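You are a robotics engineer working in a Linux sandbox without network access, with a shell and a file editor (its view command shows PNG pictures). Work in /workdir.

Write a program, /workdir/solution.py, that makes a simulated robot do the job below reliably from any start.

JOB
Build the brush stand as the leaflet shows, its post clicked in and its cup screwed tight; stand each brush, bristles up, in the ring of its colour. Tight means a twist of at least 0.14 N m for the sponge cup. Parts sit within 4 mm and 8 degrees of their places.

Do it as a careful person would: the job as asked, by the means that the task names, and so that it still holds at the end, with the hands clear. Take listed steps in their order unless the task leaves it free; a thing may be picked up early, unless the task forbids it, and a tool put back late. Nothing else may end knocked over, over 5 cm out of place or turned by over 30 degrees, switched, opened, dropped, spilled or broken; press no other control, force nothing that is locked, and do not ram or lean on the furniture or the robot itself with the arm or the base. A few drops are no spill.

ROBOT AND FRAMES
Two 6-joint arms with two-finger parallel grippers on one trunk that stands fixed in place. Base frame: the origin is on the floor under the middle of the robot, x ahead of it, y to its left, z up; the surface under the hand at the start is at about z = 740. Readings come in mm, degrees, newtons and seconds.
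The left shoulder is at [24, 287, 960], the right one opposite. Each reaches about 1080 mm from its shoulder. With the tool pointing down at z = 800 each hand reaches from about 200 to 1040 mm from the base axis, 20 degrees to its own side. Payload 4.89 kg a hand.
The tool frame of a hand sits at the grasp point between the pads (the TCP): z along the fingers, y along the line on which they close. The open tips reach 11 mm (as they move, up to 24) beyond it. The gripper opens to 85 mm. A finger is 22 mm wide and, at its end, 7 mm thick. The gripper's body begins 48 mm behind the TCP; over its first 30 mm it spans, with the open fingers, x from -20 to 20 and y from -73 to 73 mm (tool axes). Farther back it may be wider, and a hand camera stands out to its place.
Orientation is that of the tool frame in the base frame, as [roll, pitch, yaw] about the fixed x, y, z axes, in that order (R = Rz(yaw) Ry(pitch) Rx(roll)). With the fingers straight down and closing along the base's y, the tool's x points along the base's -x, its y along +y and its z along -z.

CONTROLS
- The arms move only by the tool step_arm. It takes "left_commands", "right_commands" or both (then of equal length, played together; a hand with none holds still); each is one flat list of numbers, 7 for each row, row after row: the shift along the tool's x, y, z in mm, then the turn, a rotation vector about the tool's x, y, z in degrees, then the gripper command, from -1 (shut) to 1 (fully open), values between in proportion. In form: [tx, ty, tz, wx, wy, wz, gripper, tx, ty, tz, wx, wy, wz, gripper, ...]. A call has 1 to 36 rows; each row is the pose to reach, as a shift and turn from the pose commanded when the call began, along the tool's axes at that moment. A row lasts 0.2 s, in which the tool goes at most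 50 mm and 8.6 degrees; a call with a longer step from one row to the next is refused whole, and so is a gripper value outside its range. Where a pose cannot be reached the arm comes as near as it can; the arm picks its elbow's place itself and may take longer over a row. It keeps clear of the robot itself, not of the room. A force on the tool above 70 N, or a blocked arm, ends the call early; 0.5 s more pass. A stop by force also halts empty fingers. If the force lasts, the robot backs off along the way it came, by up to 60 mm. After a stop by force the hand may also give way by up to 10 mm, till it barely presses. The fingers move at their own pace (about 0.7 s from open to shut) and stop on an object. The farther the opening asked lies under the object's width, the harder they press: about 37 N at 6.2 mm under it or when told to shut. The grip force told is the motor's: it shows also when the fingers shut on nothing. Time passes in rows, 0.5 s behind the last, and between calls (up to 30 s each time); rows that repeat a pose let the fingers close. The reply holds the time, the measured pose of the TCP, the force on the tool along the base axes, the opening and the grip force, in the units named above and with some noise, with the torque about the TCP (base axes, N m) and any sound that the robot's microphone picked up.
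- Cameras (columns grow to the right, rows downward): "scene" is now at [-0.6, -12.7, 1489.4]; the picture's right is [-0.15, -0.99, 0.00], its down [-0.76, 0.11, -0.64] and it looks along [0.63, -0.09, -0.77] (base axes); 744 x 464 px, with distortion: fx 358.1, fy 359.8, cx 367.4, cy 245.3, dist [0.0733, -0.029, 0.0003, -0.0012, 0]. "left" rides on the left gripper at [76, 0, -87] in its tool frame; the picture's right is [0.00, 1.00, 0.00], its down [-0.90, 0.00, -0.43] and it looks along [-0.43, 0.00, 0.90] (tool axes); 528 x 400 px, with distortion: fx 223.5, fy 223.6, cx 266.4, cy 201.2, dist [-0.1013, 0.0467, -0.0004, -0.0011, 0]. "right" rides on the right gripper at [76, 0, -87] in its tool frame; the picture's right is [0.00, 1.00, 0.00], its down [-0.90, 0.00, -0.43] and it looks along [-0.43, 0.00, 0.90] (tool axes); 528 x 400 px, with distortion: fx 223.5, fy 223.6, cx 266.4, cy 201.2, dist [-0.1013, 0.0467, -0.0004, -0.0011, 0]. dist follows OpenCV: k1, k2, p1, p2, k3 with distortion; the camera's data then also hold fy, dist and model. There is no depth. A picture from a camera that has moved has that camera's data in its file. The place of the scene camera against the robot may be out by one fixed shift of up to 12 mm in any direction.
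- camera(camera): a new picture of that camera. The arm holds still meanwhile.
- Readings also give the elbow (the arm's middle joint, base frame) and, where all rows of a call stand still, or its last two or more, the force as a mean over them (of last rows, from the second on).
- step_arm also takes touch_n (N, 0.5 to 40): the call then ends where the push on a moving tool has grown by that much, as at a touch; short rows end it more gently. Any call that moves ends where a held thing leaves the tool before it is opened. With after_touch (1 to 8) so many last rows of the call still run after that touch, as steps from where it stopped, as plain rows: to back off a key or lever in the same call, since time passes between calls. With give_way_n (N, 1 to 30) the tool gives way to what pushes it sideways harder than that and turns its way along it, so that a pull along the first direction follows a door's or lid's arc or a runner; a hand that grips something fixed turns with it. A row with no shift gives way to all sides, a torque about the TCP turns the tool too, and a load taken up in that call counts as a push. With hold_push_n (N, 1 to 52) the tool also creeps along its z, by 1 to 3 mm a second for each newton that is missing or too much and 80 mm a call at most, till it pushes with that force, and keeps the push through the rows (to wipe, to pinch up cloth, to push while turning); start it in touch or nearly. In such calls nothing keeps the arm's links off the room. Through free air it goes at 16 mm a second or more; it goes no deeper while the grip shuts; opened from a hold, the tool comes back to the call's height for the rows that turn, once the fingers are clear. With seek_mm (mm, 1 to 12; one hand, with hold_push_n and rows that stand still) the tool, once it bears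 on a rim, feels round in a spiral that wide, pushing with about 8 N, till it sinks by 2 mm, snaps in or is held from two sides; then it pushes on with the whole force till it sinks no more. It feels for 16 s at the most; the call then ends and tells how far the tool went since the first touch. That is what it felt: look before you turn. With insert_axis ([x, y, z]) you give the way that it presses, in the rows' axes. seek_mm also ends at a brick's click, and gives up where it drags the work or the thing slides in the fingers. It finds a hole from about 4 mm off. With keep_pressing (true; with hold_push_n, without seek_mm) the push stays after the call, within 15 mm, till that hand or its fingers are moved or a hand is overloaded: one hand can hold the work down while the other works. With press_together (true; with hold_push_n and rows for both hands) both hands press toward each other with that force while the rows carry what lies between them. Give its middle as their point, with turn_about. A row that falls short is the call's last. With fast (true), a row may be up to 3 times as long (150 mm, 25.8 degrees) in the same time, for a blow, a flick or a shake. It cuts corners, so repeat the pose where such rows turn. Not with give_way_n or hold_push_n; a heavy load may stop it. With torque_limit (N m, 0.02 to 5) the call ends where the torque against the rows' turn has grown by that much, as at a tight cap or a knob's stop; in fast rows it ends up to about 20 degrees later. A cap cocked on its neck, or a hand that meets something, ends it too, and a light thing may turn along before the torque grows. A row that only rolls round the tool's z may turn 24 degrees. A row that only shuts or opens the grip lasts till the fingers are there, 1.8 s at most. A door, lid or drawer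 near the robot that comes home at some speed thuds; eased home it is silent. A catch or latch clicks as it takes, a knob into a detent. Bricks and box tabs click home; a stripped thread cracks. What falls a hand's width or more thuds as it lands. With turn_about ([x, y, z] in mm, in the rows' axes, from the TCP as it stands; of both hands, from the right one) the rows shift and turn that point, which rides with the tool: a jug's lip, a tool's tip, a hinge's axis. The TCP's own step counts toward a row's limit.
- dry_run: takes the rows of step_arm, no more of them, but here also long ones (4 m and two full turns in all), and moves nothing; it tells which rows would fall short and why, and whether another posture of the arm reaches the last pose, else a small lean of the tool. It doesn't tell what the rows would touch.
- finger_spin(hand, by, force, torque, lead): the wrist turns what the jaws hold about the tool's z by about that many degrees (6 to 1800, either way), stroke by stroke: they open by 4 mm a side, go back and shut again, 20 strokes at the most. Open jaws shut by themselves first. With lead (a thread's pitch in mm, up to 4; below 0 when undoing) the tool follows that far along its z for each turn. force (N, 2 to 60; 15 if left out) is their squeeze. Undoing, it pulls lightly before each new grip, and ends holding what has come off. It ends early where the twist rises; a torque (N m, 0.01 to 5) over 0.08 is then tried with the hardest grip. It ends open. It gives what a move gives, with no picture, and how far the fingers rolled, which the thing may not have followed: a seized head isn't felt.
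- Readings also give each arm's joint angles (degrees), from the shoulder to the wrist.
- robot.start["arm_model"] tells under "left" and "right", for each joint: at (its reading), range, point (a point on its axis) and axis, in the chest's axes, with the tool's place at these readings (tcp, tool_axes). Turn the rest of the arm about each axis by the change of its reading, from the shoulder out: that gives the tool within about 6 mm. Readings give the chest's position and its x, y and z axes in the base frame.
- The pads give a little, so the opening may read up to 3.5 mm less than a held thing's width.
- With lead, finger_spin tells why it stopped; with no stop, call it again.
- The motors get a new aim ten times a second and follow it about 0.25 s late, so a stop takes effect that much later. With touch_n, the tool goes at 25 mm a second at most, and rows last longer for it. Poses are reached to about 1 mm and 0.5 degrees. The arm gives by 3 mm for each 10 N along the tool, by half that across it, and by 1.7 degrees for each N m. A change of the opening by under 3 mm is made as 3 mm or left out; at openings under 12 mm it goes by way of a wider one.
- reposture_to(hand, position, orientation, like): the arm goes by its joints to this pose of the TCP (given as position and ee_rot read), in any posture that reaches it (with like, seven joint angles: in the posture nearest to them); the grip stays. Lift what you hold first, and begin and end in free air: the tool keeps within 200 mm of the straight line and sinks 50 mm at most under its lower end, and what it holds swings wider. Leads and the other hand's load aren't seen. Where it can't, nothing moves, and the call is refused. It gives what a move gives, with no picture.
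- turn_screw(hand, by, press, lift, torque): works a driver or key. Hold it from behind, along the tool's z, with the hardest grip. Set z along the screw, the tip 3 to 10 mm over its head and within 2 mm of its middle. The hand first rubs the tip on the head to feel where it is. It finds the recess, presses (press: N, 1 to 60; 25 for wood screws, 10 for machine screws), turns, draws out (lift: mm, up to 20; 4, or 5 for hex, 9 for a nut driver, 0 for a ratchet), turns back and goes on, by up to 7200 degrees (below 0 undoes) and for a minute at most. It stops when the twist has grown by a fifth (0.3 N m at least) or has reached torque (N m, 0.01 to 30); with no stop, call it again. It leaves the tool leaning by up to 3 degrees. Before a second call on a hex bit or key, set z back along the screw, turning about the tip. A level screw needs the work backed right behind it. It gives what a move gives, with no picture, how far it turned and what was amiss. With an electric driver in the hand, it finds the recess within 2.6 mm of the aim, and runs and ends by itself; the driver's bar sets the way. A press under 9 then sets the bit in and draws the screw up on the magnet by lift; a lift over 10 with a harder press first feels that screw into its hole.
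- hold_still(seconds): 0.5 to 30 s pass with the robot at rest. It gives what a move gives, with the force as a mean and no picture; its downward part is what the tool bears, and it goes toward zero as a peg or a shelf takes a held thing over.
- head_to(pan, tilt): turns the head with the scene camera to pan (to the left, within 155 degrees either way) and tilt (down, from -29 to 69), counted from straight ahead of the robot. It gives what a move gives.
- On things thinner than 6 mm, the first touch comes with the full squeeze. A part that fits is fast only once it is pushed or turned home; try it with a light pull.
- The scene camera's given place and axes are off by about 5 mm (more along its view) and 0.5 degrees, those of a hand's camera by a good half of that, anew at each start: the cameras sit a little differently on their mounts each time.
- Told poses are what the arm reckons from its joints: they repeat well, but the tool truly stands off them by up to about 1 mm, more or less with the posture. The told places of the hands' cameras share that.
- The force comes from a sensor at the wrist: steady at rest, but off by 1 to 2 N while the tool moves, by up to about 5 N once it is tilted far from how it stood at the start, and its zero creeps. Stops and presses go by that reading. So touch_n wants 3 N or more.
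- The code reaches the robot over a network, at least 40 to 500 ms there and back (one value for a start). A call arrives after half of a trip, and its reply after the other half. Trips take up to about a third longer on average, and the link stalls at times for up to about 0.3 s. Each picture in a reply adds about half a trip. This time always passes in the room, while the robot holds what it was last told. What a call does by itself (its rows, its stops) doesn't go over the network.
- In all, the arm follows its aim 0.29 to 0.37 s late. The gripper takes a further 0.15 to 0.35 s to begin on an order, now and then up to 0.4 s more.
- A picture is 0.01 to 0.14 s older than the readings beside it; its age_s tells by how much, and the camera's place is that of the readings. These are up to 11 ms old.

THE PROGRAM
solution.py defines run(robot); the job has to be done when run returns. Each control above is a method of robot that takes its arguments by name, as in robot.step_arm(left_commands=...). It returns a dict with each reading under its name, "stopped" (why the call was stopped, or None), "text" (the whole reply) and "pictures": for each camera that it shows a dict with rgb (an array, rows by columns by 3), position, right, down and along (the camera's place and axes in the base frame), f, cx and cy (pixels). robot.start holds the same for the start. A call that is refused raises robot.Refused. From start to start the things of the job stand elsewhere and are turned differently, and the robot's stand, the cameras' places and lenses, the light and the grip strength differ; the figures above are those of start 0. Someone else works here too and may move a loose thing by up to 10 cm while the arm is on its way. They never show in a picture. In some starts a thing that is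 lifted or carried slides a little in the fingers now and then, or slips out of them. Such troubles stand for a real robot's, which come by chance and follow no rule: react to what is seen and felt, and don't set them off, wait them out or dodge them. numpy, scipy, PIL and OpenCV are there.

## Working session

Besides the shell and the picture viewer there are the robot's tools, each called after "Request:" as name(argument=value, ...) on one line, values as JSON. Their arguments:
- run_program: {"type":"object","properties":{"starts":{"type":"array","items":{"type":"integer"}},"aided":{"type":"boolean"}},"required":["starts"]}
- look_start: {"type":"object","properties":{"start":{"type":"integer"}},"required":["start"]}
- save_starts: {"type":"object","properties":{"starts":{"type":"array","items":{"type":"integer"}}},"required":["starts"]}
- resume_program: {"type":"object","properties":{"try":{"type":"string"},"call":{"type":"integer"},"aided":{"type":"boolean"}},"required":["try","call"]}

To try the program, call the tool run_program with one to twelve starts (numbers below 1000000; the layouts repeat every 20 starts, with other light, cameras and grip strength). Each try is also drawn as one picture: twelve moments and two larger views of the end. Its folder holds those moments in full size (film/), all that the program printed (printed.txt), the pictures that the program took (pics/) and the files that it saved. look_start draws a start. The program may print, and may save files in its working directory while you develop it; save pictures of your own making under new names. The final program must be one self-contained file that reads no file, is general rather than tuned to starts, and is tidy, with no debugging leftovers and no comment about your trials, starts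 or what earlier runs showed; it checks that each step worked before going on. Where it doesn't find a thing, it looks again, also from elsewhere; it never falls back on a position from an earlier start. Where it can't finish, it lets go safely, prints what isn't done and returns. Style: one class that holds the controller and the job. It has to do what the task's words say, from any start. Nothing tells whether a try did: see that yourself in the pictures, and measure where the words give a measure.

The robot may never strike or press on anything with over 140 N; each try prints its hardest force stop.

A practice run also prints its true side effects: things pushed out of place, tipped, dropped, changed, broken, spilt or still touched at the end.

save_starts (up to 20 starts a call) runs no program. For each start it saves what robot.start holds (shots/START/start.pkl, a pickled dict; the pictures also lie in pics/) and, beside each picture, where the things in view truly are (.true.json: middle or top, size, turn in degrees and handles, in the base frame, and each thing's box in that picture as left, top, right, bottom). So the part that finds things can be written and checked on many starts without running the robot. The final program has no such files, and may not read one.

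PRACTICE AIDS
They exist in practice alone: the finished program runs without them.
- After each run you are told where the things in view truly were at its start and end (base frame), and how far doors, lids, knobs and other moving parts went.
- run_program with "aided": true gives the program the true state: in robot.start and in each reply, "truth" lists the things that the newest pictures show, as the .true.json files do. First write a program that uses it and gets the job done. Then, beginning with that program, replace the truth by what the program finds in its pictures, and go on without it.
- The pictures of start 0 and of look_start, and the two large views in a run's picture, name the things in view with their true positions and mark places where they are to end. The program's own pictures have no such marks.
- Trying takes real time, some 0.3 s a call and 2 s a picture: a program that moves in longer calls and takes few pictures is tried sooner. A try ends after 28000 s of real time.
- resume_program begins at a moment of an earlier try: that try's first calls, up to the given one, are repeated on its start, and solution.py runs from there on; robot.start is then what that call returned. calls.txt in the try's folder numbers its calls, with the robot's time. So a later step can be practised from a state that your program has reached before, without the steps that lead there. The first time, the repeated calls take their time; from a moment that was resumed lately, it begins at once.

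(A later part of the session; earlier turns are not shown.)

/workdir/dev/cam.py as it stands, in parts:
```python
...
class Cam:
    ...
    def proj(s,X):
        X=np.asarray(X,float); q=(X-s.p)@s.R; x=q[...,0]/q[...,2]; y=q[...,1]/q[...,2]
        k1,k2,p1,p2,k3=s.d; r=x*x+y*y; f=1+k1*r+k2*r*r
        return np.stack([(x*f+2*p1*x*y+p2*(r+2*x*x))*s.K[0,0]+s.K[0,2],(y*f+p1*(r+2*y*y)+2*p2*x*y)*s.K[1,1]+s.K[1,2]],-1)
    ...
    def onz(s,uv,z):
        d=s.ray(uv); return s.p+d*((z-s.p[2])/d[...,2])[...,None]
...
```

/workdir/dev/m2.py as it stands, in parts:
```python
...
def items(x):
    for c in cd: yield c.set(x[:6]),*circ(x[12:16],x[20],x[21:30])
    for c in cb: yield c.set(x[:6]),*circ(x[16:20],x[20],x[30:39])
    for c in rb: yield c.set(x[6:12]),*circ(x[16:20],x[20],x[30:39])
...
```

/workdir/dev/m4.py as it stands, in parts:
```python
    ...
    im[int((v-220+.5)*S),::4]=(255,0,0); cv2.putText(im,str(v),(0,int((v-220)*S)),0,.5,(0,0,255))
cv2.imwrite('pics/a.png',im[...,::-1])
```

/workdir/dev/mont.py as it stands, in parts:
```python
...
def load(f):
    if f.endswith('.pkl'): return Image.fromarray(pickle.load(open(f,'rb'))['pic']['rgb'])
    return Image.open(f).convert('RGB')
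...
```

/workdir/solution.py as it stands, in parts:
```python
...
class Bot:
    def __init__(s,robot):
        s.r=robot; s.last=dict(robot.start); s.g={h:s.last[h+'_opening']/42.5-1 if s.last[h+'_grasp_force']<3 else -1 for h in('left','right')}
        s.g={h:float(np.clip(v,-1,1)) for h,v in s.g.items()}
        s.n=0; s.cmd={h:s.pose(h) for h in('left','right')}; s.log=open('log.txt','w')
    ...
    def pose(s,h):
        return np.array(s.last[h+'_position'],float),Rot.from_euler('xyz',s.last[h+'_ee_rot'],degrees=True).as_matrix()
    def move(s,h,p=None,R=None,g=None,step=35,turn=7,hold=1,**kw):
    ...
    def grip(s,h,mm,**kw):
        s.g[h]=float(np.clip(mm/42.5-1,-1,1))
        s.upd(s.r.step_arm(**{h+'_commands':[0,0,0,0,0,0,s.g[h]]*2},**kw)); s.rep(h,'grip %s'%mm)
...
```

```bash
cd /workdir
cat > dev/m6.py <<'EOF'
import sys; sys.path.insert(0,'dev')
from cam import *
import json
def white(c):
    uv=np.stack(np.meshgrid(np.arange(2,c.rgb.shape[1],4),np.arange(2,c.rgb.shape[0],4)),-1).reshape(-1,2)
    X=c.onz(uv,740); px=c.rgb[uv[:,1],uv[:,0]].astype(float)+1
    ok=(X[:,0]>300)&(X[:,0]<850)&(abs(X[:,1])<600)&(px.min(1)>.72*px.max(1))
    px=px[ok]; px=px[px.sum(1)>np.percentile(px.sum(1),55)]
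    return np.median(px,0)
def feat(px,w):
    l=np.log((px+4)/(w+4)); return np.stack([l[...,0]-l[...,1],l[...,1]-l[...,2],l.mean(-1)],-1)
if __name__=='__main__':
  D={}; rng=np.random.default_rng(0)
  def add(k,c,w,X):
    uv=c.proj(X).round().astype(int); ok=(uv[:,0]>0)&(uv[:,0]<527)&(uv[:,1]>0)&(uv[:,1]<232)
    D.setdefault(k,[]).append(feat(c.rgb[uv[ok,1],uv[ok,0]].astype(float),w))
  for s in range(60):
    d=pickle.load(open(f'shots/{s}/start.pkl','rb')); T={}
    for h in('scene','left','right'):
        for t in json.load(open(f'shots/{s}/pics/000_{h}.true.json'))['things']: T[t['name']]=t
    for h in('left','right'):
        c=Cam(d['pictures'][h]); w=white(c)
        if s<12: print(s,h,w)
        for n,t in T.items():
            p=np.array(t['centre']); r=rng.normal(size=(60,3)); r/=np.linalg.norm(r,axis=1,keepdims=True)
            if h=='left' and n in('black sleeve','gold sleeve','blending egg','sponge cup'): add(n,c,w,p+r*10)
            if h=='left' and n=='gold post': add(n,c,w,p+r*[1,1,40])
            if h=='left' and n=='guide disc':
                add(n,c,w,p+r*[25,25,0])
                ya=np.radians(t['yaw']+90); ax=p-4*np.array([np.cos(ya),np.sin(ya),0]); ax[2]=762
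                for i,k in enumerate('purple yellow red teal pink white orange blue green'.split()):
                    a=ya+np.radians(40*i); b=rng.uniform(0,7,20); R=[16.5,13.8,15.7,13.8,16.5,14.9,13.8,15.4,13.8][i]-2.7
                    add('ring '+k,c,w,ax+60*np.array([np.cos(a),np.sin(a),0])+R*np.stack([np.cos(b),np.sin(b),0*b],1))
            if h=='left' and n=='gold post':
                ya=np.radians(t['yaw']+90); M=Rot.from_euler('z',ya).as_matrix(); add('wood',c,w,[*p[:2],756]+(rng.uniform([-80,-175,0],[10,15,0],(100,3)))@M.T)
            if n=='brush block' and h=='right': add(n,c,w,p+r*[80,70,0]+[0,0,18])
            if h=='right' and n=='green brow brush': add('foot',c,w,np.array([p[0],p[1]+250,762])+r*[30,30,0]); add('table',c,w,np.array([p[0],p[1]-220,740])+r*[100,80,0]); add('table',c,w,np.array([p[0]-100,p[1]+150,740])+r*[20,20,0])
  W=np.full((900,1800,3),255,np.uint8); cols=dict(zip(D,[tuple(int(v) for v in cv2.cvtColor(np.uint8([[[i*67%180,255,200]]]),cv2.COLOR_HSV2BGR)[0,0]) for i in range(30)]))
  for k,v in D.items():
    v=np.vstack(v); print(k.ljust(14),len(v),*[np.percentile(v[:,i],[10,50,90]).round(2) for i in range(3)])
EOF
python3 dev/m6.py
```

```text
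0 left [218. 208. 191.]
0 right [222. 216. 205.]
1 left [211. 207. 199.]
1 right [206. 197. 184.]
2 left [205. 194. 181.]
2 right [222. 211. 203.]
3 left [216. 208. 188.]
3 right [233. 229. 218.]
4 left [168. 157. 150.]
4 right [184. 179. 176.]
5 left [219. 213. 205.]
5 right [229. 219. 208.]
6 left [230. 214. 193.]
6 right [202. 191. 176.]
7 left [200. 191. 182.]
7 right [172. 158. 148.]
8 left [209. 207. 205.]
8 right [212. 208. 220.]
9 left [195. 190. 180.]
9 right [183. 175. 166.]
10 left [209. 200. 195.]
10 right [205. 196. 190.]
11 left [191. 186. 181.]
11 right [218. 217. 215.]
black sleeve   3211 [-0.03  0.02  0.09] [-0.12 -0.05  0.06] [-1.63 -1.23 -0.72]
guide disc     3147 [-0.06 -0.03  0.01] [-0.16 -0.12 -0.08] [-1.56 -1.38 -1.  ]
ring purple    934 [0.12 0.17 0.21] [-0.43 -0.38 -0.23] [-1.19 -0.68 -0.45]
ring yellow    981 [0.1  0.14 0.18] [0.37 0.5  0.62] [-1.26 -0.48 -0.24]
ring red       1033 [0.36 0.61 0.73] [-0.13 -0.09  0.02] [-1.18 -0.79 -0.52]
ring teal      1120 [-0.54 -0.46 -0.22] [-0.06 -0.03  0.02] [-1.1  -0.66 -0.38]
ring pink      1120 [0.21 0.32 0.37] [-0.16 -0.13 -0.07] [-0.88 -0.33 -0.05]
ring white     1121 [-0.03 -0.    0.03] [-0.05 -0.01  0.03] [-0.79 -0.07  0.18]
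ring orange    1120 [0.29 0.4  0.45] [0.15 0.29 0.38] [-1.08 -0.58 -0.28]
ring blue      1041 [-0.28 -0.23 -0.1 ] [-0.42 -0.37 -0.26] [-1.18 -0.76 -0.46]
ring green     985 [-0.38 -0.32 -0.17] [0.17 0.29 0.36] [-1.33 -0.83 -0.55]
gold sleeve    3099 [0.06 0.18 0.26] [0.09 0.35 0.55] [-1.43 -0.93 -0.13]
blending egg   2940 [0.56 0.6  0.63] [-0.23 -0.22 -0.19] [-0.51 -0.35 -0.21]
gold post      3408 [0.18 0.24 0.29] [0.31 0.46 0.58] [-0.92 -0.73 -0.55]
wood           5571 [0.09 0.12 0.21] [0.06 0.16 0.26] [-0.74 -0.33 -0.16]
sponge cup     3179 [-0.03  0.1   0.21] [-0.03  0.51  0.61] [-1.   -0.19  0.29]
foot           3421 [-0.16 -0.14 -0.1 ] [0.03 0.06 0.09] [-0.48 -0.24 -0.07]
table          6690 [-0.01  0.01  0.03] [-0.01  0.    0.03] [-0.2  -0.05  0.02]
brush block    2201 [0.64 0.8  0.91] [-0.2  -0.16 -0.08] [-1.01 -0.75 -0.6 ]
```

```bash
cd /workdir
mkdir -p src && cat > src/a_head.py <<'EOF'
"""Builds the brush stand and stands each brush in the ring of its colour.

Lengths are in mm, angles in degrees, forces in N. A pose is a 4 x 4 matrix in
the base frame. A thing's own frame has its origin in the middle of its
underside and z along its axis.
"""
from types import SimpleNamespace

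import cv2
import numpy as np
from scipy.optimize import least_squares, linear_sum_assignment, minimize
from scipy.spatial.transform import Rotation

HANDS = ("left", "right")
OTHER = {"left": "right", "right": "left"}
X, Y, Z = np.eye(3)

# The leaflet's steps, and the height of each part's underside over the foot's.
PARTS = {"post": 2.0 + 4.0, "black sleeve": 22.0, "disc": 58.0,
         "gold sleeve": 78.0, "cup": 118.5, "egg": 137.0}
BRUSH_STEPS = (("green", "purple", "yellow"), ("red", "teal", "pink"),
               ("white", "orange", "blue"))
BRUSH_SEAT = 8.0
POST_TOP = 127.5

# Brushes in the order of their rings, anticlockwise from the back:
# the handle's diameter and length, the whole length, the head's radius.
BRUSHES = {
    "purple": (16.0, 102, 159, 13.5), "yellow": (11.0, 100, 144, 4.5),
    "red": (14.5, 100, 163, 13.0), "teal": (11.0, 102, 149, 5.5),
    "pink": (16.0, 101, 173, 17.0), "white": (13.0, 103, 167, 10.0),
    "orange": (11.0, 97, 139, 4.5), "blue": (14.0, 103, 163, 11.0),
    "green": (11.0, 100, 139, 4.0),
}
RING_CIRCLE = 60.0
BLOCK_HOLES = [(x, y, 6.0) for x in (-75, 0, 75) for y in (-60, 0, 60)]

# Colours against the table's white: hue, its tolerance, then the ranges of
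# chroma and of lightness, both as logarithms.
COLOURS = {
    "mint": (155, 40, 0.07, 0.45, -1.3, 9), "wood": (52, 28, 0.11, 0.42, -1.1, 9),
    "gold": (68, 20, 0.36, 9, -9, 9), "brass": (68, 26, 0.17, 9, -9, 9),
    "black": (0, 180, -9, 0.40, -9, -0.85), "white": (0, 180, -9, 0.22, -0.6, 9),
    "rose": (-20, 14, 0.33, 9, -1.1, 9), "crimson": (-10, 16, 0.42, 9, -9, 9),
    "purple": (-66, 24, 0.18, 9, -1.4, 9), "yellow": (76, 16, 0.30, 9, -1.3, 9),
    "red": (-6, 14, 0.42, 9, -9, 9), "teal": (183, 22, 0.22, 9, -1.5, 9),
    "pink": (-23, 18, 0.17, 0.58, -1.0, 9), "orange": (36, 16, 0.33, 9, -1.3, 9),
    "blue": (238, 25, 0.22, 9, -1.5, 9), "green": (136, 22, 0.24, 9, -1.6, 9),
}

# Straight edges of the open gripper's outline, on its +y side (tool frame).
GRIPPER_EDGES = np.array([
    [[11.07, 46, 7.09], [11.07, 51, 7.09]], [[-3, 42.1, 9.49], [8, 42.1, 9.49]],
    [[-9.84, 42.11, -26], [-9.84, 42.11, 1]], [[16.88, 25, -54.5], [16.88, 33, -45.14]],
    [[11.45, 9, -49.5], [11.45, 14, -49.5]], [[12.86, 72.79, -42], [12.86, 72.02, -48]],
    [[8.23, 54.97, -13], [8.23, 54.98, -23]], [[8.39, 60, -32.5], [8.39, 64, -34.04]],
])
OPEN = 85.0
TABLE = 740.0
WRIST = 242.0


# ---------------------------------------------------------------- geometry

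def turn(axis, degrees):
    return Rotation.from_rotvec(np.asarray(axis, float) * np.radians(degrees)).as_matrix()


def pose(place=(0, 0, 0), axes=None):
    matrix = np.eye(4)
    matrix[:3, 3] = place
    if axes is not None:
        matrix[:3, :3] = axes
    return matrix


def inverse(frame):
    return pose(-frame[:3, :3].T @ frame[:3, 3], frame[:3, :3].T)


def carry(frame, points):
    return np.asarray(points, float) @ frame[:3, :3].T + frame[:3, 3]


def shifted(frame, by):
    return pose(frame[:3, 3] + by, frame[:3, :3])


def nudged(frame, change, about=(0, 0, 0)):
    """The pose after a shift and a turn about a point, all in its own axes."""
    axes = turn(change[3:], 1)
    return frame @ pose(np.asarray(change[:3]) + about - axes @ about, axes)


def wrap(degrees):
    return (degrees + 180.0) % 360.0 - 180.0


def yaw_of(frame):
    return np.degrees(np.arctan2(-frame[0, 1], frame[1, 1]))


def tilt_of(frame):
    return np.degrees(np.arccos(np.clip(frame[2, 2], -1, 1)))


def gap(one, other):
    return float(np.linalg.norm(one[:3, 3] - other[:3, 3]))


def tool_axes(yaw, lean=0.0, roll=0.0):
    """Fingers down; with a positive lean the camera's side of the hand is low."""
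    return turn(Z, yaw) @ turn(Y, -lean) @ turn(X, roll) @ np.diag([-1.0, 1.0, -1.0])


CAMERA_MOUNT = pose((76, 0, -87), np.array([[0, 1, 0], [-0.9026, 0, -0.4305],
                                            [-0.4305, 0, 0.9026]]).T)


# ------------------------------------------------------------------ shapes

def lathe(profile, grow=0.0, at=(0, 0), sides=24):
    """Points on a round body, given as (height, radius) pairs."""
    heights, radii = np.array(profile, float).T
    if len(heights) > 1:
        heights[[0, -1]] += (-grow, grow)
    angle = np.linspace(0, 2 * np.pi, sides, endpoint=False)
    return np.vstack([np.column_stack([at[0] + (r + grow) * np.cos(angle),
                                       at[1] + (r + grow) * np.sin(angle),
                                       np.full(sides, z)]) for z, r in zip(heights, radii)])


def brick(low, high, grow=0.0):
    return np.array([(x, y, z) for x in (low[0] - grow, high[0] + grow)
                     for y in (low[1] - grow, high[1] + grow)
                     for z in (low[2] - grow, high[2] + grow)], float)


def plate(height, grow=0.0):
    """The outline that foot and disc share: round, with a flat at the front."""
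    points = lathe([(0, 86), (height, 86)], grow, sides=72)
    points[:, 0] = np.maximum(points[:, 0], -78 - grow)
    return points


def piece(colour, shape, *size, weight=1.0, band=3.5, **more):
    """A convex part of a thing in one colour, and the band round it that is not."""
    return SimpleNamespace(colour=colour, weight=weight, points=shape(*size, **more),
                           halo=shape(*size, grow=band, **more))


def ring_place(colour):
    return turn(Z, 40 * list(BRUSHES).index(colour)) @ (RING_CIRCLE * X)


def make_shapes():
    """For each thing: its pieces as seen, its bulk as stacked cylinders, its grip."""
    def thing(pieces, bulk, width=0.0, grip=0.0, tilts=()):
        return SimpleNamespace(pieces=pieces, bulk=bulk, width=width, grip=grip, tilts=tilts,
                               length=max(top for _, top, _ in bulk),
                               points=np.vstack([one.points for one in pieces]))

    def rings(colour_of, height, extra, weight):
        return [piece(colour_of(colour), lathe, [(height, size[0] / 2 + extra)], weight=weight,
                      band=2.5, at=ring_place(colour)) for colour, size in BRUSHES.items()]

    egg = [(0, 8.5), (6, 15.6), (16, 19.4), (28, 18.7), (42, 12.4), (54, 3.5)]
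    shapes = {
        "foot": thing([piece("mint", plate, 22)] + rings(lambda _: "hollow", 22, 3.3, 0.06),
                      [(0, 22, 86)]),
        "board": thing([piece("wood", brick, (-140, -105, 0), (140, 105, 16), band=8)],
                       [(0, 16, 0)]),
        "block": thing([piece("crimson", brick, (-104.5, -87.5, 0), (104.5, 87.5, 36), band=8)],
                       [(0, 36, 0)]),
        "post": thing([piece("gold", brick, (-4.5, -7, 0), (4.5, 7, 107)),
                       piece("brass", lathe, [(111, 2.5), (121, 2.5)], weight=0.2, band=2.5)],
                      [(0, 109, 8), (109, 121, 2.5)], 14, 96, (90,)),
        "black sleeve": thing([piece("black", lathe, [(0, 13.5), (36, 13.5)])],
                              [(0, 36, 13.5)], 27, 26, (90,)),
        "disc": thing([piece("black", plate, 6.5, weight=0.5)]
                      + rings(lambda colour: colour, 6.5, 8.4, 0.2),
                      [(0, 7, 86), (7, 20, 16)], 32, 17.5),
        "gold sleeve": thing([piece("gold", lathe, [(0, 13.5), (40, 13.5)])],
                             [(0, 40, 13.5)], 27, 28, (90,)),
        "cup": thing([piece("gold", lathe, [(0, 14), (17, 20.3), (27, 20.3)])],
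                     [(0, 14, 14), (14, 27, 20.5)], 41, 22, (69,)),
        "egg": thing([piece("rose", lathe, egg)], [(0, 36, 19.5), (36, 54, 13)],
                     39, 23, (77, 93, 114)),
    }
    for colour, (width, handle, length, head) in BRUSHES.items():
        radius, neck = width / 2, min(132, length - 10)
        waist = min(radius, head * 0.8)
        shapes[colour] = thing(
            [piece(colour, lathe, [(0, 0.72 * radius), (72, radius), (handle, 0.95 * radius)]),
             piece("brass", lathe, [(handle, radius), (neck, waist)], weight=0.4),
             piece("black", lathe, [(neck, waist), ((neck + length) / 2, 0.9 * head)], weight=0.4)],
            [(0, neck, radius), (neck, length, head)], width, 106, (88,))
    return shapes


SHAPES = make_shapes()


def knuckle_depth(opening):
    """Where the fingers' joints lie along the tool's z."""
    return np.sqrt(57.5 ** 2 - (opening / 2 - 5.7) ** 2) - 77.5


def tip_depth(opening):
    return knuckle_depth(opening) + 44.5


def gripper_parts(opening):
    """The gripper as convex prisms: an outline in y and z, and half a thickness."""
    pad, joint = opening / 2, knuckle_depth(opening)
    crank = np.interp(opening, (0, 45, 85), (-65, -77, -89))
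    side = [
        ([(pad, joint + 7), (pad, joint + 44.5), (pad + 7, joint + 44.5), (pad + 13, joint + 34),
          (pad + 14, joint + 7)], 11),
        ([(pad + 1, joint + 7), (pad + 14, joint + 7), (pad + 32, joint - 2),
          (pad + 30, joint - 12), (pad + 1, joint - 6)], 13.5),
        ([(pad + 1, joint + 3), (pad + 14, joint - 2), (20, -80), (6, -75)], 19.5),
        ([(pad + 19, joint - 4), (pad + 32, joint - 3), (70, crank), (54, crank)], 13.5),
    ]
    mirrored = [([(-y, z) for y, z in outline], half) for outline, half in side]
    body = [([(-20, -48), (20, -48), (38, -64), (-38, -64)], 20),
            ([(-22, -62), (22, -62), (38, -80), (-38, -80)], 32)]
    return side + mirrored + body


def gripper_balls(opening):
    """The hand, its camera and the wrist as balls: x, y, z, radius."""
    balls = [(82, 0, -98, 24), (62, 0, -125, 14), (0, 0, -WRIST, 65)]
    balls += [(0, 0, z, 42) for z in (-110, -140, -170, -200)]
    for outline, half in gripper_parts(opening):
        for start, end in zip(outline, outline[1:] + outline[:1]):
            steps = int(np.hypot(*np.subtract(end, start)) / 8) + 1
            balls += [(x, y, z, 0) for y, z in np.linspace(start, end, steps, endpoint=False)
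                      for x in (-half, 0, half)]
    return np.array(balls, float)

EOF
cat > src/b_see.py <<'EOF'

# ------------------------------------------------------------------ seeing

def project(view, points):
    local = (np.asarray(points, float) - view.frame[:3, 3]) @ view.frame[:3, :3]
    depth = np.maximum(local[..., 2], 5.0)
    x, y = local[..., 0] / depth, local[..., 1] / depth
    k1, k2, p1, p2 = view.dist[:4]
    square = np.minimum(x * x + y * y, 2.5)
    scale = 1 + square * (k1 + k2 * square + 2 * (p1 * y + p2 * x) / np.maximum(square, 1e-9))
    bent = np.stack([x * scale + p2 * square, y * scale + p1 * square], -1)
    return (bent * view.focal + view.centre).astype(np.float32)


def sample(image, pixels):
    """Values at a 2-D array of pixel places; zero outside the picture."""
    return cv2.remap(image, pixels.astype(np.float32), None, cv2.INTER_LINEAR)


def ground(middle, reach, step, height):
    """A level grid of points round a place."""
    x, y = np.meshgrid(np.arange(-reach[0], reach[0], step) + middle[0],
                       np.arange(-reach[1], reach[1], step) + middle[1], indexing="ij")
    return np.stack([x, y, np.full_like(x, height)], -1)


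def make_view(picture, mount_error=np.zeros(6), hands=()):
    """A picture with its camera; `hands` are (pose, opening) pairs that hide the scene."""
    left, _, right = np.linalg.svd(np.array([picture[k] for k in ("right", "down", "along")]).T)
    view = SimpleNamespace(
        frame=nudged(pose(picture["position"], left @ right), mount_error),
        focal=np.array([picture["f"], picture.get("fy", picture["f"])]),
        centre=np.array([picture["cx"], picture["cy"]]), dist=picture.get("dist", np.zeros(5)),
        rgb=cv2.GaussianBlur(picture["rgb"].astype(np.float32), (0, 0), 0.6), maps={}, sums={})
    hidden = np.zeros(view.rgb.shape[:2], np.uint8)
    for tool, opening in hands:
        for outline, half in gripper_parts(opening):
            corners = carry(tool, [(x, y, z) for y, z in outline for x in (-half, half)])
            if carry(inverse(view.frame), corners)[:, 2].min() > 5:
                hull = cv2.convexHull(np.clip(project(view, corners), -3000, 3000))
                cv2.fillConvexPoly(hidden, hull.round().astype(np.int32), 1)
    view.seen = 1 - cv2.dilate(hidden, np.ones((3, 3), np.uint8)).astype(np.float32)

    table = sample(view.rgb, project(view, ground((560, 0), (260, 650), 8.0, TABLE))).reshape(-1, 3)
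    pale = table[(table.min(1) > 0.74 * table.max(1)) & (table.min(1) > 70)]
    if len(pale) < 30:
        pale = view.rgb[::4, ::4].reshape(-1, 3)
    view.white = np.median(pale[pale.sum(1) >= np.percentile(pale.sum(1), 55)], 0)
    level = np.log((view.rgb + 4) / (view.white + 4))
    warm, yellow = level[..., 0] - level[..., 1], level[..., 1] - level[..., 2]
    view.hue, view.chroma = np.degrees(np.arctan2(yellow, warm)), np.hypot(warm, yellow)
    view.light = level.mean(2)
    return view


def colour_map(view, colour):
    """How much each pixel has of a colour, from 0 to 1."""
    def above(value, limit, blur):
        return np.clip(0.5 + (value - limit) / blur, 0, 1)

    if colour not in view.maps:
        if colour == "hollow":
            around = cv2.morphologyEx(view.light, cv2.MORPH_CLOSE, np.ones((35, 35), np.uint8))
            share = above(around - view.light, 0.2, 0.2)
        else:
            hue, spread, dull, vivid, dark, bright = COLOURS[colour]
            share = (above(view.chroma, dull, 0.5 * abs(dull) if dull < 0.25 else 0.12)
                     * above(vivid, view.chroma, 0.12)
                     * above(view.light, dark, 0.3) * above(bright, view.light, 0.3))
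            if spread < 180:
                share = share * above(spread, abs(wrap(view.hue - hue)), 10)
        view.maps[colour] = share.astype(np.float32)
    return view.maps[colour]


def covered(view, colour, points):
    """The amount of a colour and the visible area within the outline of some points."""
    if colour not in view.sums:
        both = np.dstack([colour_map(view, colour) * view.seen, view.seen])
        view.sums[colour] = np.cumsum(both, 1) - both / 2
    hull = cv2.convexHull(project(view, points))[:, 0]
    hull = np.roll(hull, -hull[:, 1].argmin(), 0)
    last = hull[:, 1].argmax()
    down, up = hull[:last + 1], np.vstack([hull[:1], hull[:last - 1:-1]])
    step = (hull[last, 1] - hull[0, 1]) / 24
    rows = hull[0, 1] + step * (np.arange(24) + 0.5)
    ends = np.empty((2, 24, 2), np.float32)
    ends[0, :, 0] = np.interp(rows, down[:, 1], down[:, 0])
    ends[1, :, 0] = np.interp(rows, up[:, 1], up[:, 0])
    ends[..., 0] = np.clip(ends[..., 0], 0, view.seen.shape[1] - 1)
    ends[..., 1] = rows
    sums = sample(view.sums[colour], ends)
    return abs((sums[0] - sums[1]).sum(0)) * step


def likeness(views, name, frame):
    """How well a thing at a pose explains the pictures: near 1 if well, near 0 if not."""
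    total = weights = 0.0
    for one in SHAPES[name].pieces:
        points, halo = carry(frame, one.points), carry(frame, one.halo)
        inside, band = np.zeros(2), np.zeros(2)
        for view in views:
            if (points[0] - view.frame[:3, 3]) @ view.frame[:3, 2] > 20:
                within = covered(view, one.colour, points)
                inside += within
                band += covered(view, one.colour, halo) - within
        weight = one.weight * inside[1] / (inside[1] + 15)
        total += weight * (inside[0] / (inside[1] + 15) - band[0] / (band[1] + 5))
        weights += weight
    return total / max(weights, 0.5)


def find_edges(view, pixels, normals, reach, colour=None):
    """The strongest step along each normal, and whether it is a clear one."""
    offsets = np.arange(-reach - 1, reach + 1.01, 0.25)
    lines = pixels[:, None] + offsets[:, None] * normals[:, None]
    shades = sample(view.rgb, lines)
    steps = np.linalg.norm(shades[:, 8:] - shades[:, :-8], axis=2)
    merit, offsets = steps / (steps.max(1, keepdims=True) + 10), offsets[4:-4]
    if colour:
        share = sample(colour_map(view, colour), lines)
        merit = merit + 1.5 * (share[:, :-8] - share[:, 8:])
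    best = (merit - 0.3 * (offsets / reach) ** 2).argmax(1)
    near = steps * (abs(offsets - offsets[best][:, None]) < 1.3)
    peak = np.clip(near - 0.7 * near.max(1, keepdims=True), 0, None) + 1e-9
    found = (peak * offsets).sum(1) / peak.sum(1)
    clear = (near.max(1) > 14) & (sample(view.seen, lines[:, ::2]).min(1) > 0.5)
    return pixels + found[:, None] * normals, clear


def outline_edges(view, name, frame, reach):
    """Points of a thing's outline (own frame) with the edges seen next to them."""
    matches = []
    for one in SHAPES[name].pieces:
        pixels = project(view, carry(frame, one.points))
        order = cv2.convexHull(pixels, returnPoints=False)[:, 0]
        order = np.append(order, order[0])
        sides = np.diff(pixels[order], axis=0)
        walked = np.append(0, np.cumsum(np.linalg.norm(sides, axis=1) + 1e-6))
        stops = np.linspace(0, walked[-1], int(np.clip(walked[-1] / 4, 8, 70)), endpoint=False)
        side = np.searchsorted(walked, stops, "right") - 1
        points = np.column_stack([np.interp(stops, walked, c) for c in one.points[order].T])
        normals = sides[side, ::-1] * (1, -1) / np.diff(walked)[side, None]
        edges, clear = find_edges(view, project(view, carry(frame, points)), normals, reach,
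                                  one.colour)
        matches.append((points[clear], normals[clear], edges[clear]))
    return [np.vstack(column) for column in zip(*matches)]


def refine(views, name, place, spread, reaches=(4, 2.5, 2)):
    """Fits place(values) to the edges seen; `spread` says how far each value may stray."""
    values = np.zeros(len(spread))
    for reach in reaches:
        matches = [outline_edges(view, name, place(values), reach) for view in views]

        def misfit(trial):
            frame = place(trial)
            off = np.concatenate([((project(view, carry(frame, points)) - edges) * normals).sum(1)
                                  for view, (points, normals, edges) in zip(views, matches)])
            scale = 0.25 * reach
            robust = np.sign(off) * np.sqrt(np.log1p((off / scale) ** 2)) * scale
            return np.append(robust, trial / spread)

        steps = 0.03 * np.eye(len(values))
        values = least_squares(misfit, values, max_nfev=12, jac=lambda at: np.column_stack(
            [(misfit(at + step) - misfit(at - step)) / 0.06 for step in steps])).x
    return place(values)


def climb(views, name, place, steps):
    """Searches round place(0) for the pose with the best likeness."""
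    start = np.vstack([np.zeros(len(steps)), np.diag(steps)])
    best = minimize(lambda values: -likeness(views, name, place(values)), start[0],
                    method="Nelder-Mead",
                    options={"initial_simplex": start, "xatol": 0.3, "fatol": 0.004, "maxfev": 130})
    return -best.fun, place(best.x)


def middle_of(name):
    return Z * SHAPES[name].length / 2


def level_moves(name, frame):
    """place(x, y, yaw, z, roll, pitch): a thing moved in the base frame, about its middle."""
    middle = carry(frame, middle_of(name))

    def place(values):
        x, y, yaw, z, roll, pitch = np.append(values, np.zeros(6 - len(values)))
        return nudged(pose(middle), np.array([x, y, z, roll, pitch, yaw])) @ shifted(frame, -middle)
    return place


def resting(name, spot, floor, yaw=0.0, tilt=0.0):
    """The pose of a thing whose middle is over a spot and that touches the floor."""
    axes = turn(Z, yaw) @ turn(Y, tilt)
    lowest = (SHAPES[name].points @ axes[2]).min() if tilt else 0.0
    return pose(np.append(spot[:2] - (axes @ middle_of(name))[:2], floor - lowest), axes)


def blobs(views, colour, radius, height, middle, reach, count):
    """Places where the pictures agree on a patch of colour of about that size."""
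    step = max(2.0, radius / 8)
    grid = ground(middle, reach, step, height)
    share = seen = 0.0
    for view in views:
        pixels = project(view, grid)
        seen = seen + sample(view.seen, pixels)
        share = share + sample(colour_map(view, colour) * view.seen, pixels)
    share = (share / (seen + 0.3)).astype(np.float32)
    size = radius / step
    merit = (cv2.GaussianBlur(share, (0, 0), 0.5 * size)
             - 0.8 * cv2.GaussianBlur(share, (0, 0), 1.4 * size))
    window = np.ones((2 * int(size) + 1,) * 2, np.uint8)
    peaks = np.argwhere((merit == cv2.dilate(merit, window)) & (merit > 0.08))
    return [grid[i, j] for i, j in sorted(peaks, key=lambda at: -merit[at[0], at[1]])[:count]]


def mount_error(picture):
    """How a hand camera sits on its mount, from the open gripper's outline in its picture.

    Also gives the share of that outline which was found in place."""
    view = make_view(picture)
    grey = view.rgb.mean(2)
    along = np.linspace(0, 1, 8)[:, None, None]
    points = (GRIPPER_EDGES[:, 0] * (1 - along) + GRIPPER_EDGES[:, 1] * along).reshape(-1, 3)
    runs = np.tile(GRIPPER_EDGES[:, 1] - GRIPPER_EDGES[:, 0], (len(along), 1))
    points, runs = np.vstack([points, points * (1, -1, 1)]), np.vstack([runs, runs * (-1, 1, -1)])

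    def pixels(error, shift=0.0):
        view.frame = nudged(CAMERA_MOUNT, error)
        return project(view, points + shift)

    error = np.zeros(6)
    normals = (pixels(error, 0.05 * runs) - pixels(error))[:, ::-1] * (1, -1)
    normals /= np.linalg.norm(normals, axis=1, keepdims=True)
    shifts = np.mgrid[-7:7.1:0.7, -7:7.1:0.7, -12:12.1:1].reshape(3, -1).T
    trials = pixels(error, -(shifts @ CAMERA_MOUNT[:3, :3].T)[:, None])
    contrast = sample(grey, trials + 2 * normals) - sample(grey, trials - 2 * normals)
    error[:3] = shifts[np.clip(contrast, -20, 60).sum(1).argmax()]
    view.maps["dark"] = np.clip(1 - grey / view.white.mean(), 0, 1)
    for reach in (3, 2, 2):
        edges, clear = find_edges(view, pixels(error), normals, reach, "dark")

        def misfit(trial):
            off = ((pixels(trial) - edges) * normals).sum(1) * clear
            return np.append(off / 0.3, trial / (4, 4, 8, 0.35, 0.35, 0.35))

        error = least_squares(misfit, error, loss="cauchy", jac=lambda at: np.column_stack(
            [(misfit(at + step) - misfit(at - step)) / 0.04 for step in 0.02 * np.eye(6)])).x
    return error, np.mean(clear & (abs(misfit(error)[:-6]) < 1.5))

EOF
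cat > dev/off.py <<'EOF'
import sys,pickle,json,time,numpy as np,cv2
np.set_printoptions(precision=2,suppress=True,linewidth=170)
exec(open('/workdir/src/a_head.py').read()+open('/workdir/src/b_see.py').read())
def toolpose(r,h): return pose(r[h+'_position'],Rotation.from_euler('xyz',r[h+'_ee_rot'],degrees=True).as_matrix())
def hands(r): return [(toolpose(r,h),r[h+'_opening']) for h in HANDS]
def draw(view,items,S=2,mask=True,crop=None):
    im=view.rgb.copy()
    if mask: im[...,2]+=60*(1-view.seen)
    im=cv2.resize(np.clip(im,0,255).astype(np.uint8),None,fx=S,fy=S,interpolation=cv2.INTER_CUBIC)
    for n,T in items:
        for p in SHAPES[n].pieces:
            h=cv2.convexHull(project(view,carry(T,p.points)))
            cv2.polylines(im,[((np.clip(h,-3000,3000)+.5)*S*16-8).astype(np.int32)],True,(0,255,255),1,cv2.LINE_AA,4)
    if crop is not None:
        c=((project(view,crop[0])+.5)*S).astype(int); r=crop[1]*S; im=cv2.getRectSubPix(im,(2*r,2*r),(float(c[0]),float(c[1])))
    return im[::-1,::-1].copy() if view.rgb.shape[1]==528 else im
def sheet(ims,cols,f='pics/a.png'):
    h=max(i.shape[0] for i in ims);w=max(i.shape[1] for i in ims); W=np.zeros((h*((len(ims)+cols-1)//cols),w*cols,3),np.uint8)
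    for k,i in enumerate(ims): W[k//cols*h:k//cols*h+i.shape[0],k%cols*w:k%cols*w+i.shape[1]]=i
    cv2.imwrite('/workdir/'+f,W[...,::-1])
def label(im,t):
    cv2.putText(im,t,(3,14),0,.45,(0,0,0),3); cv2.putText(im,t,(3,14),0,.45,(255,255,0),1); return im
EOF
cat > dev/t1.py <<'EOF'
exec(open('/workdir/dev/off.py').read())
d=pickle.load(open('shots/0/start.pkl','rb'))
t=time.time(); ME={h:mount_error(d['pictures'][h]) for h in HANDS}; print(ME,time.time()-t)
for f in 'cd0 cd1 cd2 cb0 cb3 egg rb0 rb2 br0'.split(): print(f,mount_error(pickle.load(open(f'runs/004_start0/{f}.pkl','rb'))['pic']))
def V(run,f,h='left'):
    p=pickle.load(open(f'runs/{run}_start0/{f}.pkl','rb')); return make_view(p['pic'],ME[h][0],hands(p['read']))
TR={'post':(525,261,744),'black sleeve':(475,265,756),'gold sleeve':(521,113,756),'cup':(495,178,756),'egg':(463,113,756),'disc':(626,183,756),'foot':(572,-50,740),'board':(578,183,740)}
vs=[V('004',f) for f in ('cd0','cd1','cd2','cd3','cd4','cd5')]+[V('003','parts0'),V('004','cb0'),V('004','cb3')]
res={}
for n,p in TR.items():
    t=time.time(); q,T=climb(vs,n,level_moves(n,pose(np.add(p,(3,-3,0)))),[4,4,4]); t1=time.time()-t
    T2=refine(vs,n,level_moves(n,T),[5,5,5,5]); res[n]=T2
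    print(n.ljust(13),round(q,2),T[:3,3]-p,T2[:3,3]-p,round(yaw_of(T2),2),round(t1,2),round(time.time()-t-t1,2),[round(float(likeness([v],n,T2)),2) for v in vs])
sheet([draw(v,res.items()) for v in (vs[0],vs[6])]+[draw(V('005','gold2'),[]),draw(V('005','post2r','right'),res.items())],2)
EOF
python3 dev/t1.py
```

```text
{'left': (array([ 0.48, -0.93,  1.51,  0.17,  0.1 , -0.09]), np.float64(0.90625)), 'right': (array([-1.33,  0.24, -1.29, -0.15,  0.22,  0.32]), np.float64(0.8984375))} 0.43929386138916016
cd0 (array([ 0.47, -0.88,  1.55,  0.19,  0.1 , -0.11]), np.float64(0.8828125))
cd1 (array([ 0.55, -0.93,  1.53,  0.17,  0.06, -0.08]), np.float64(0.9296875))
cd2 (array([ 0.56, -0.95,  1.53,  0.16,  0.06, -0.08]), np.float64(0.921875))
cb0 (array([ 0.53, -1.02,  1.56,  0.08,  0.08, -0.07]), np.float64(0.84375))
cb3 (array([ 0.51, -1.  ,  1.54,  0.13,  0.08, -0.09]), np.float64(0.8671875))
egg (array([ 0.5 , -0.9 ,  1.49,  0.21,  0.08, -0.09]), np.float64(0.890625))
rb0 (array([-1.24,  0.1 , -1.2 , -0.28,  0.2 ,  0.35]), np.float64(0.859375))
rb2 (array([-1.32,  0.38, -1.36, -0.03,  0.22,  0.33]), np.float64(0.8984375))
br0 (array([-1.33,  0.33, -1.33, -0.09,  0.21,  0.33]), np.float64(0.8671875))
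post          0.64 [-0.   -0.42  0.  ] [-0.09 -0.42 -0.17] -0.15 0.17 0.11 [0.71, 0.63, 0.0, 0.6, 0.7, 0.61, 0.54, -0.0, 0.0]
black sleeve  0.76 [ 0.47 -0.73  0.  ] [-0.29 -0.37  0.27] 7.99 0.09 0.1 [0.84, 0.82, 0.84, 0.62, 0.8, 0.69, 0.78, 0.0, 0.0]
gold sleeve   0.74 [-0.82 -0.88  0.  ] [-0.49 -0.79  0.3 ] 8.48 0.04 0.11 [0.69, 0.69, 0.6, 0.8, 0.45, 0.82, 0.83, 0.64, 0.77]
cup           0.69 [-0.47 -0.54  0.  ] [-0.19 -0.2  -0.77] 12.8 0.07 0.12 [0.19, 0.17, 0.9, 0.88, 0.09, 0.87, 0.9, 0.81, 0.0]
egg           0.88 [-1.09 -0.76  0.  ] [-0.75 -0.67  0.38] 5.58 0.11 0.1 [0.86, 0.79, 0.88, 0.82, 0.84, 0.94, 0.91, 0.88, 0.82]
disc          0.28 [-0.25 -0.3   0.  ] [-0.48 -0.83  0.16] -0.12 1.04 0.16 [0.25, 0.28, 0.32, 0.24, 0.24, 0.29, 0.3, 0.39, 0.19]
foot          0.89 [-0.67 -1.14  0.  ] [-0.7  -1.03  0.58] -0.08 0.62 0.14 [0.92, 0.69, 1.17, 1.0, 1.27, 0.92, 0.9, 0.86, 0.86]
board         0.46 [-1.06 -1.74  0.  ] [-0.71 -0.8   0.08] -0.15 0.12 0.09 [0.47, 0.37, 0.36, 0.38, 0.39, 0.63, 0.48, 0.44, 0.52]
```

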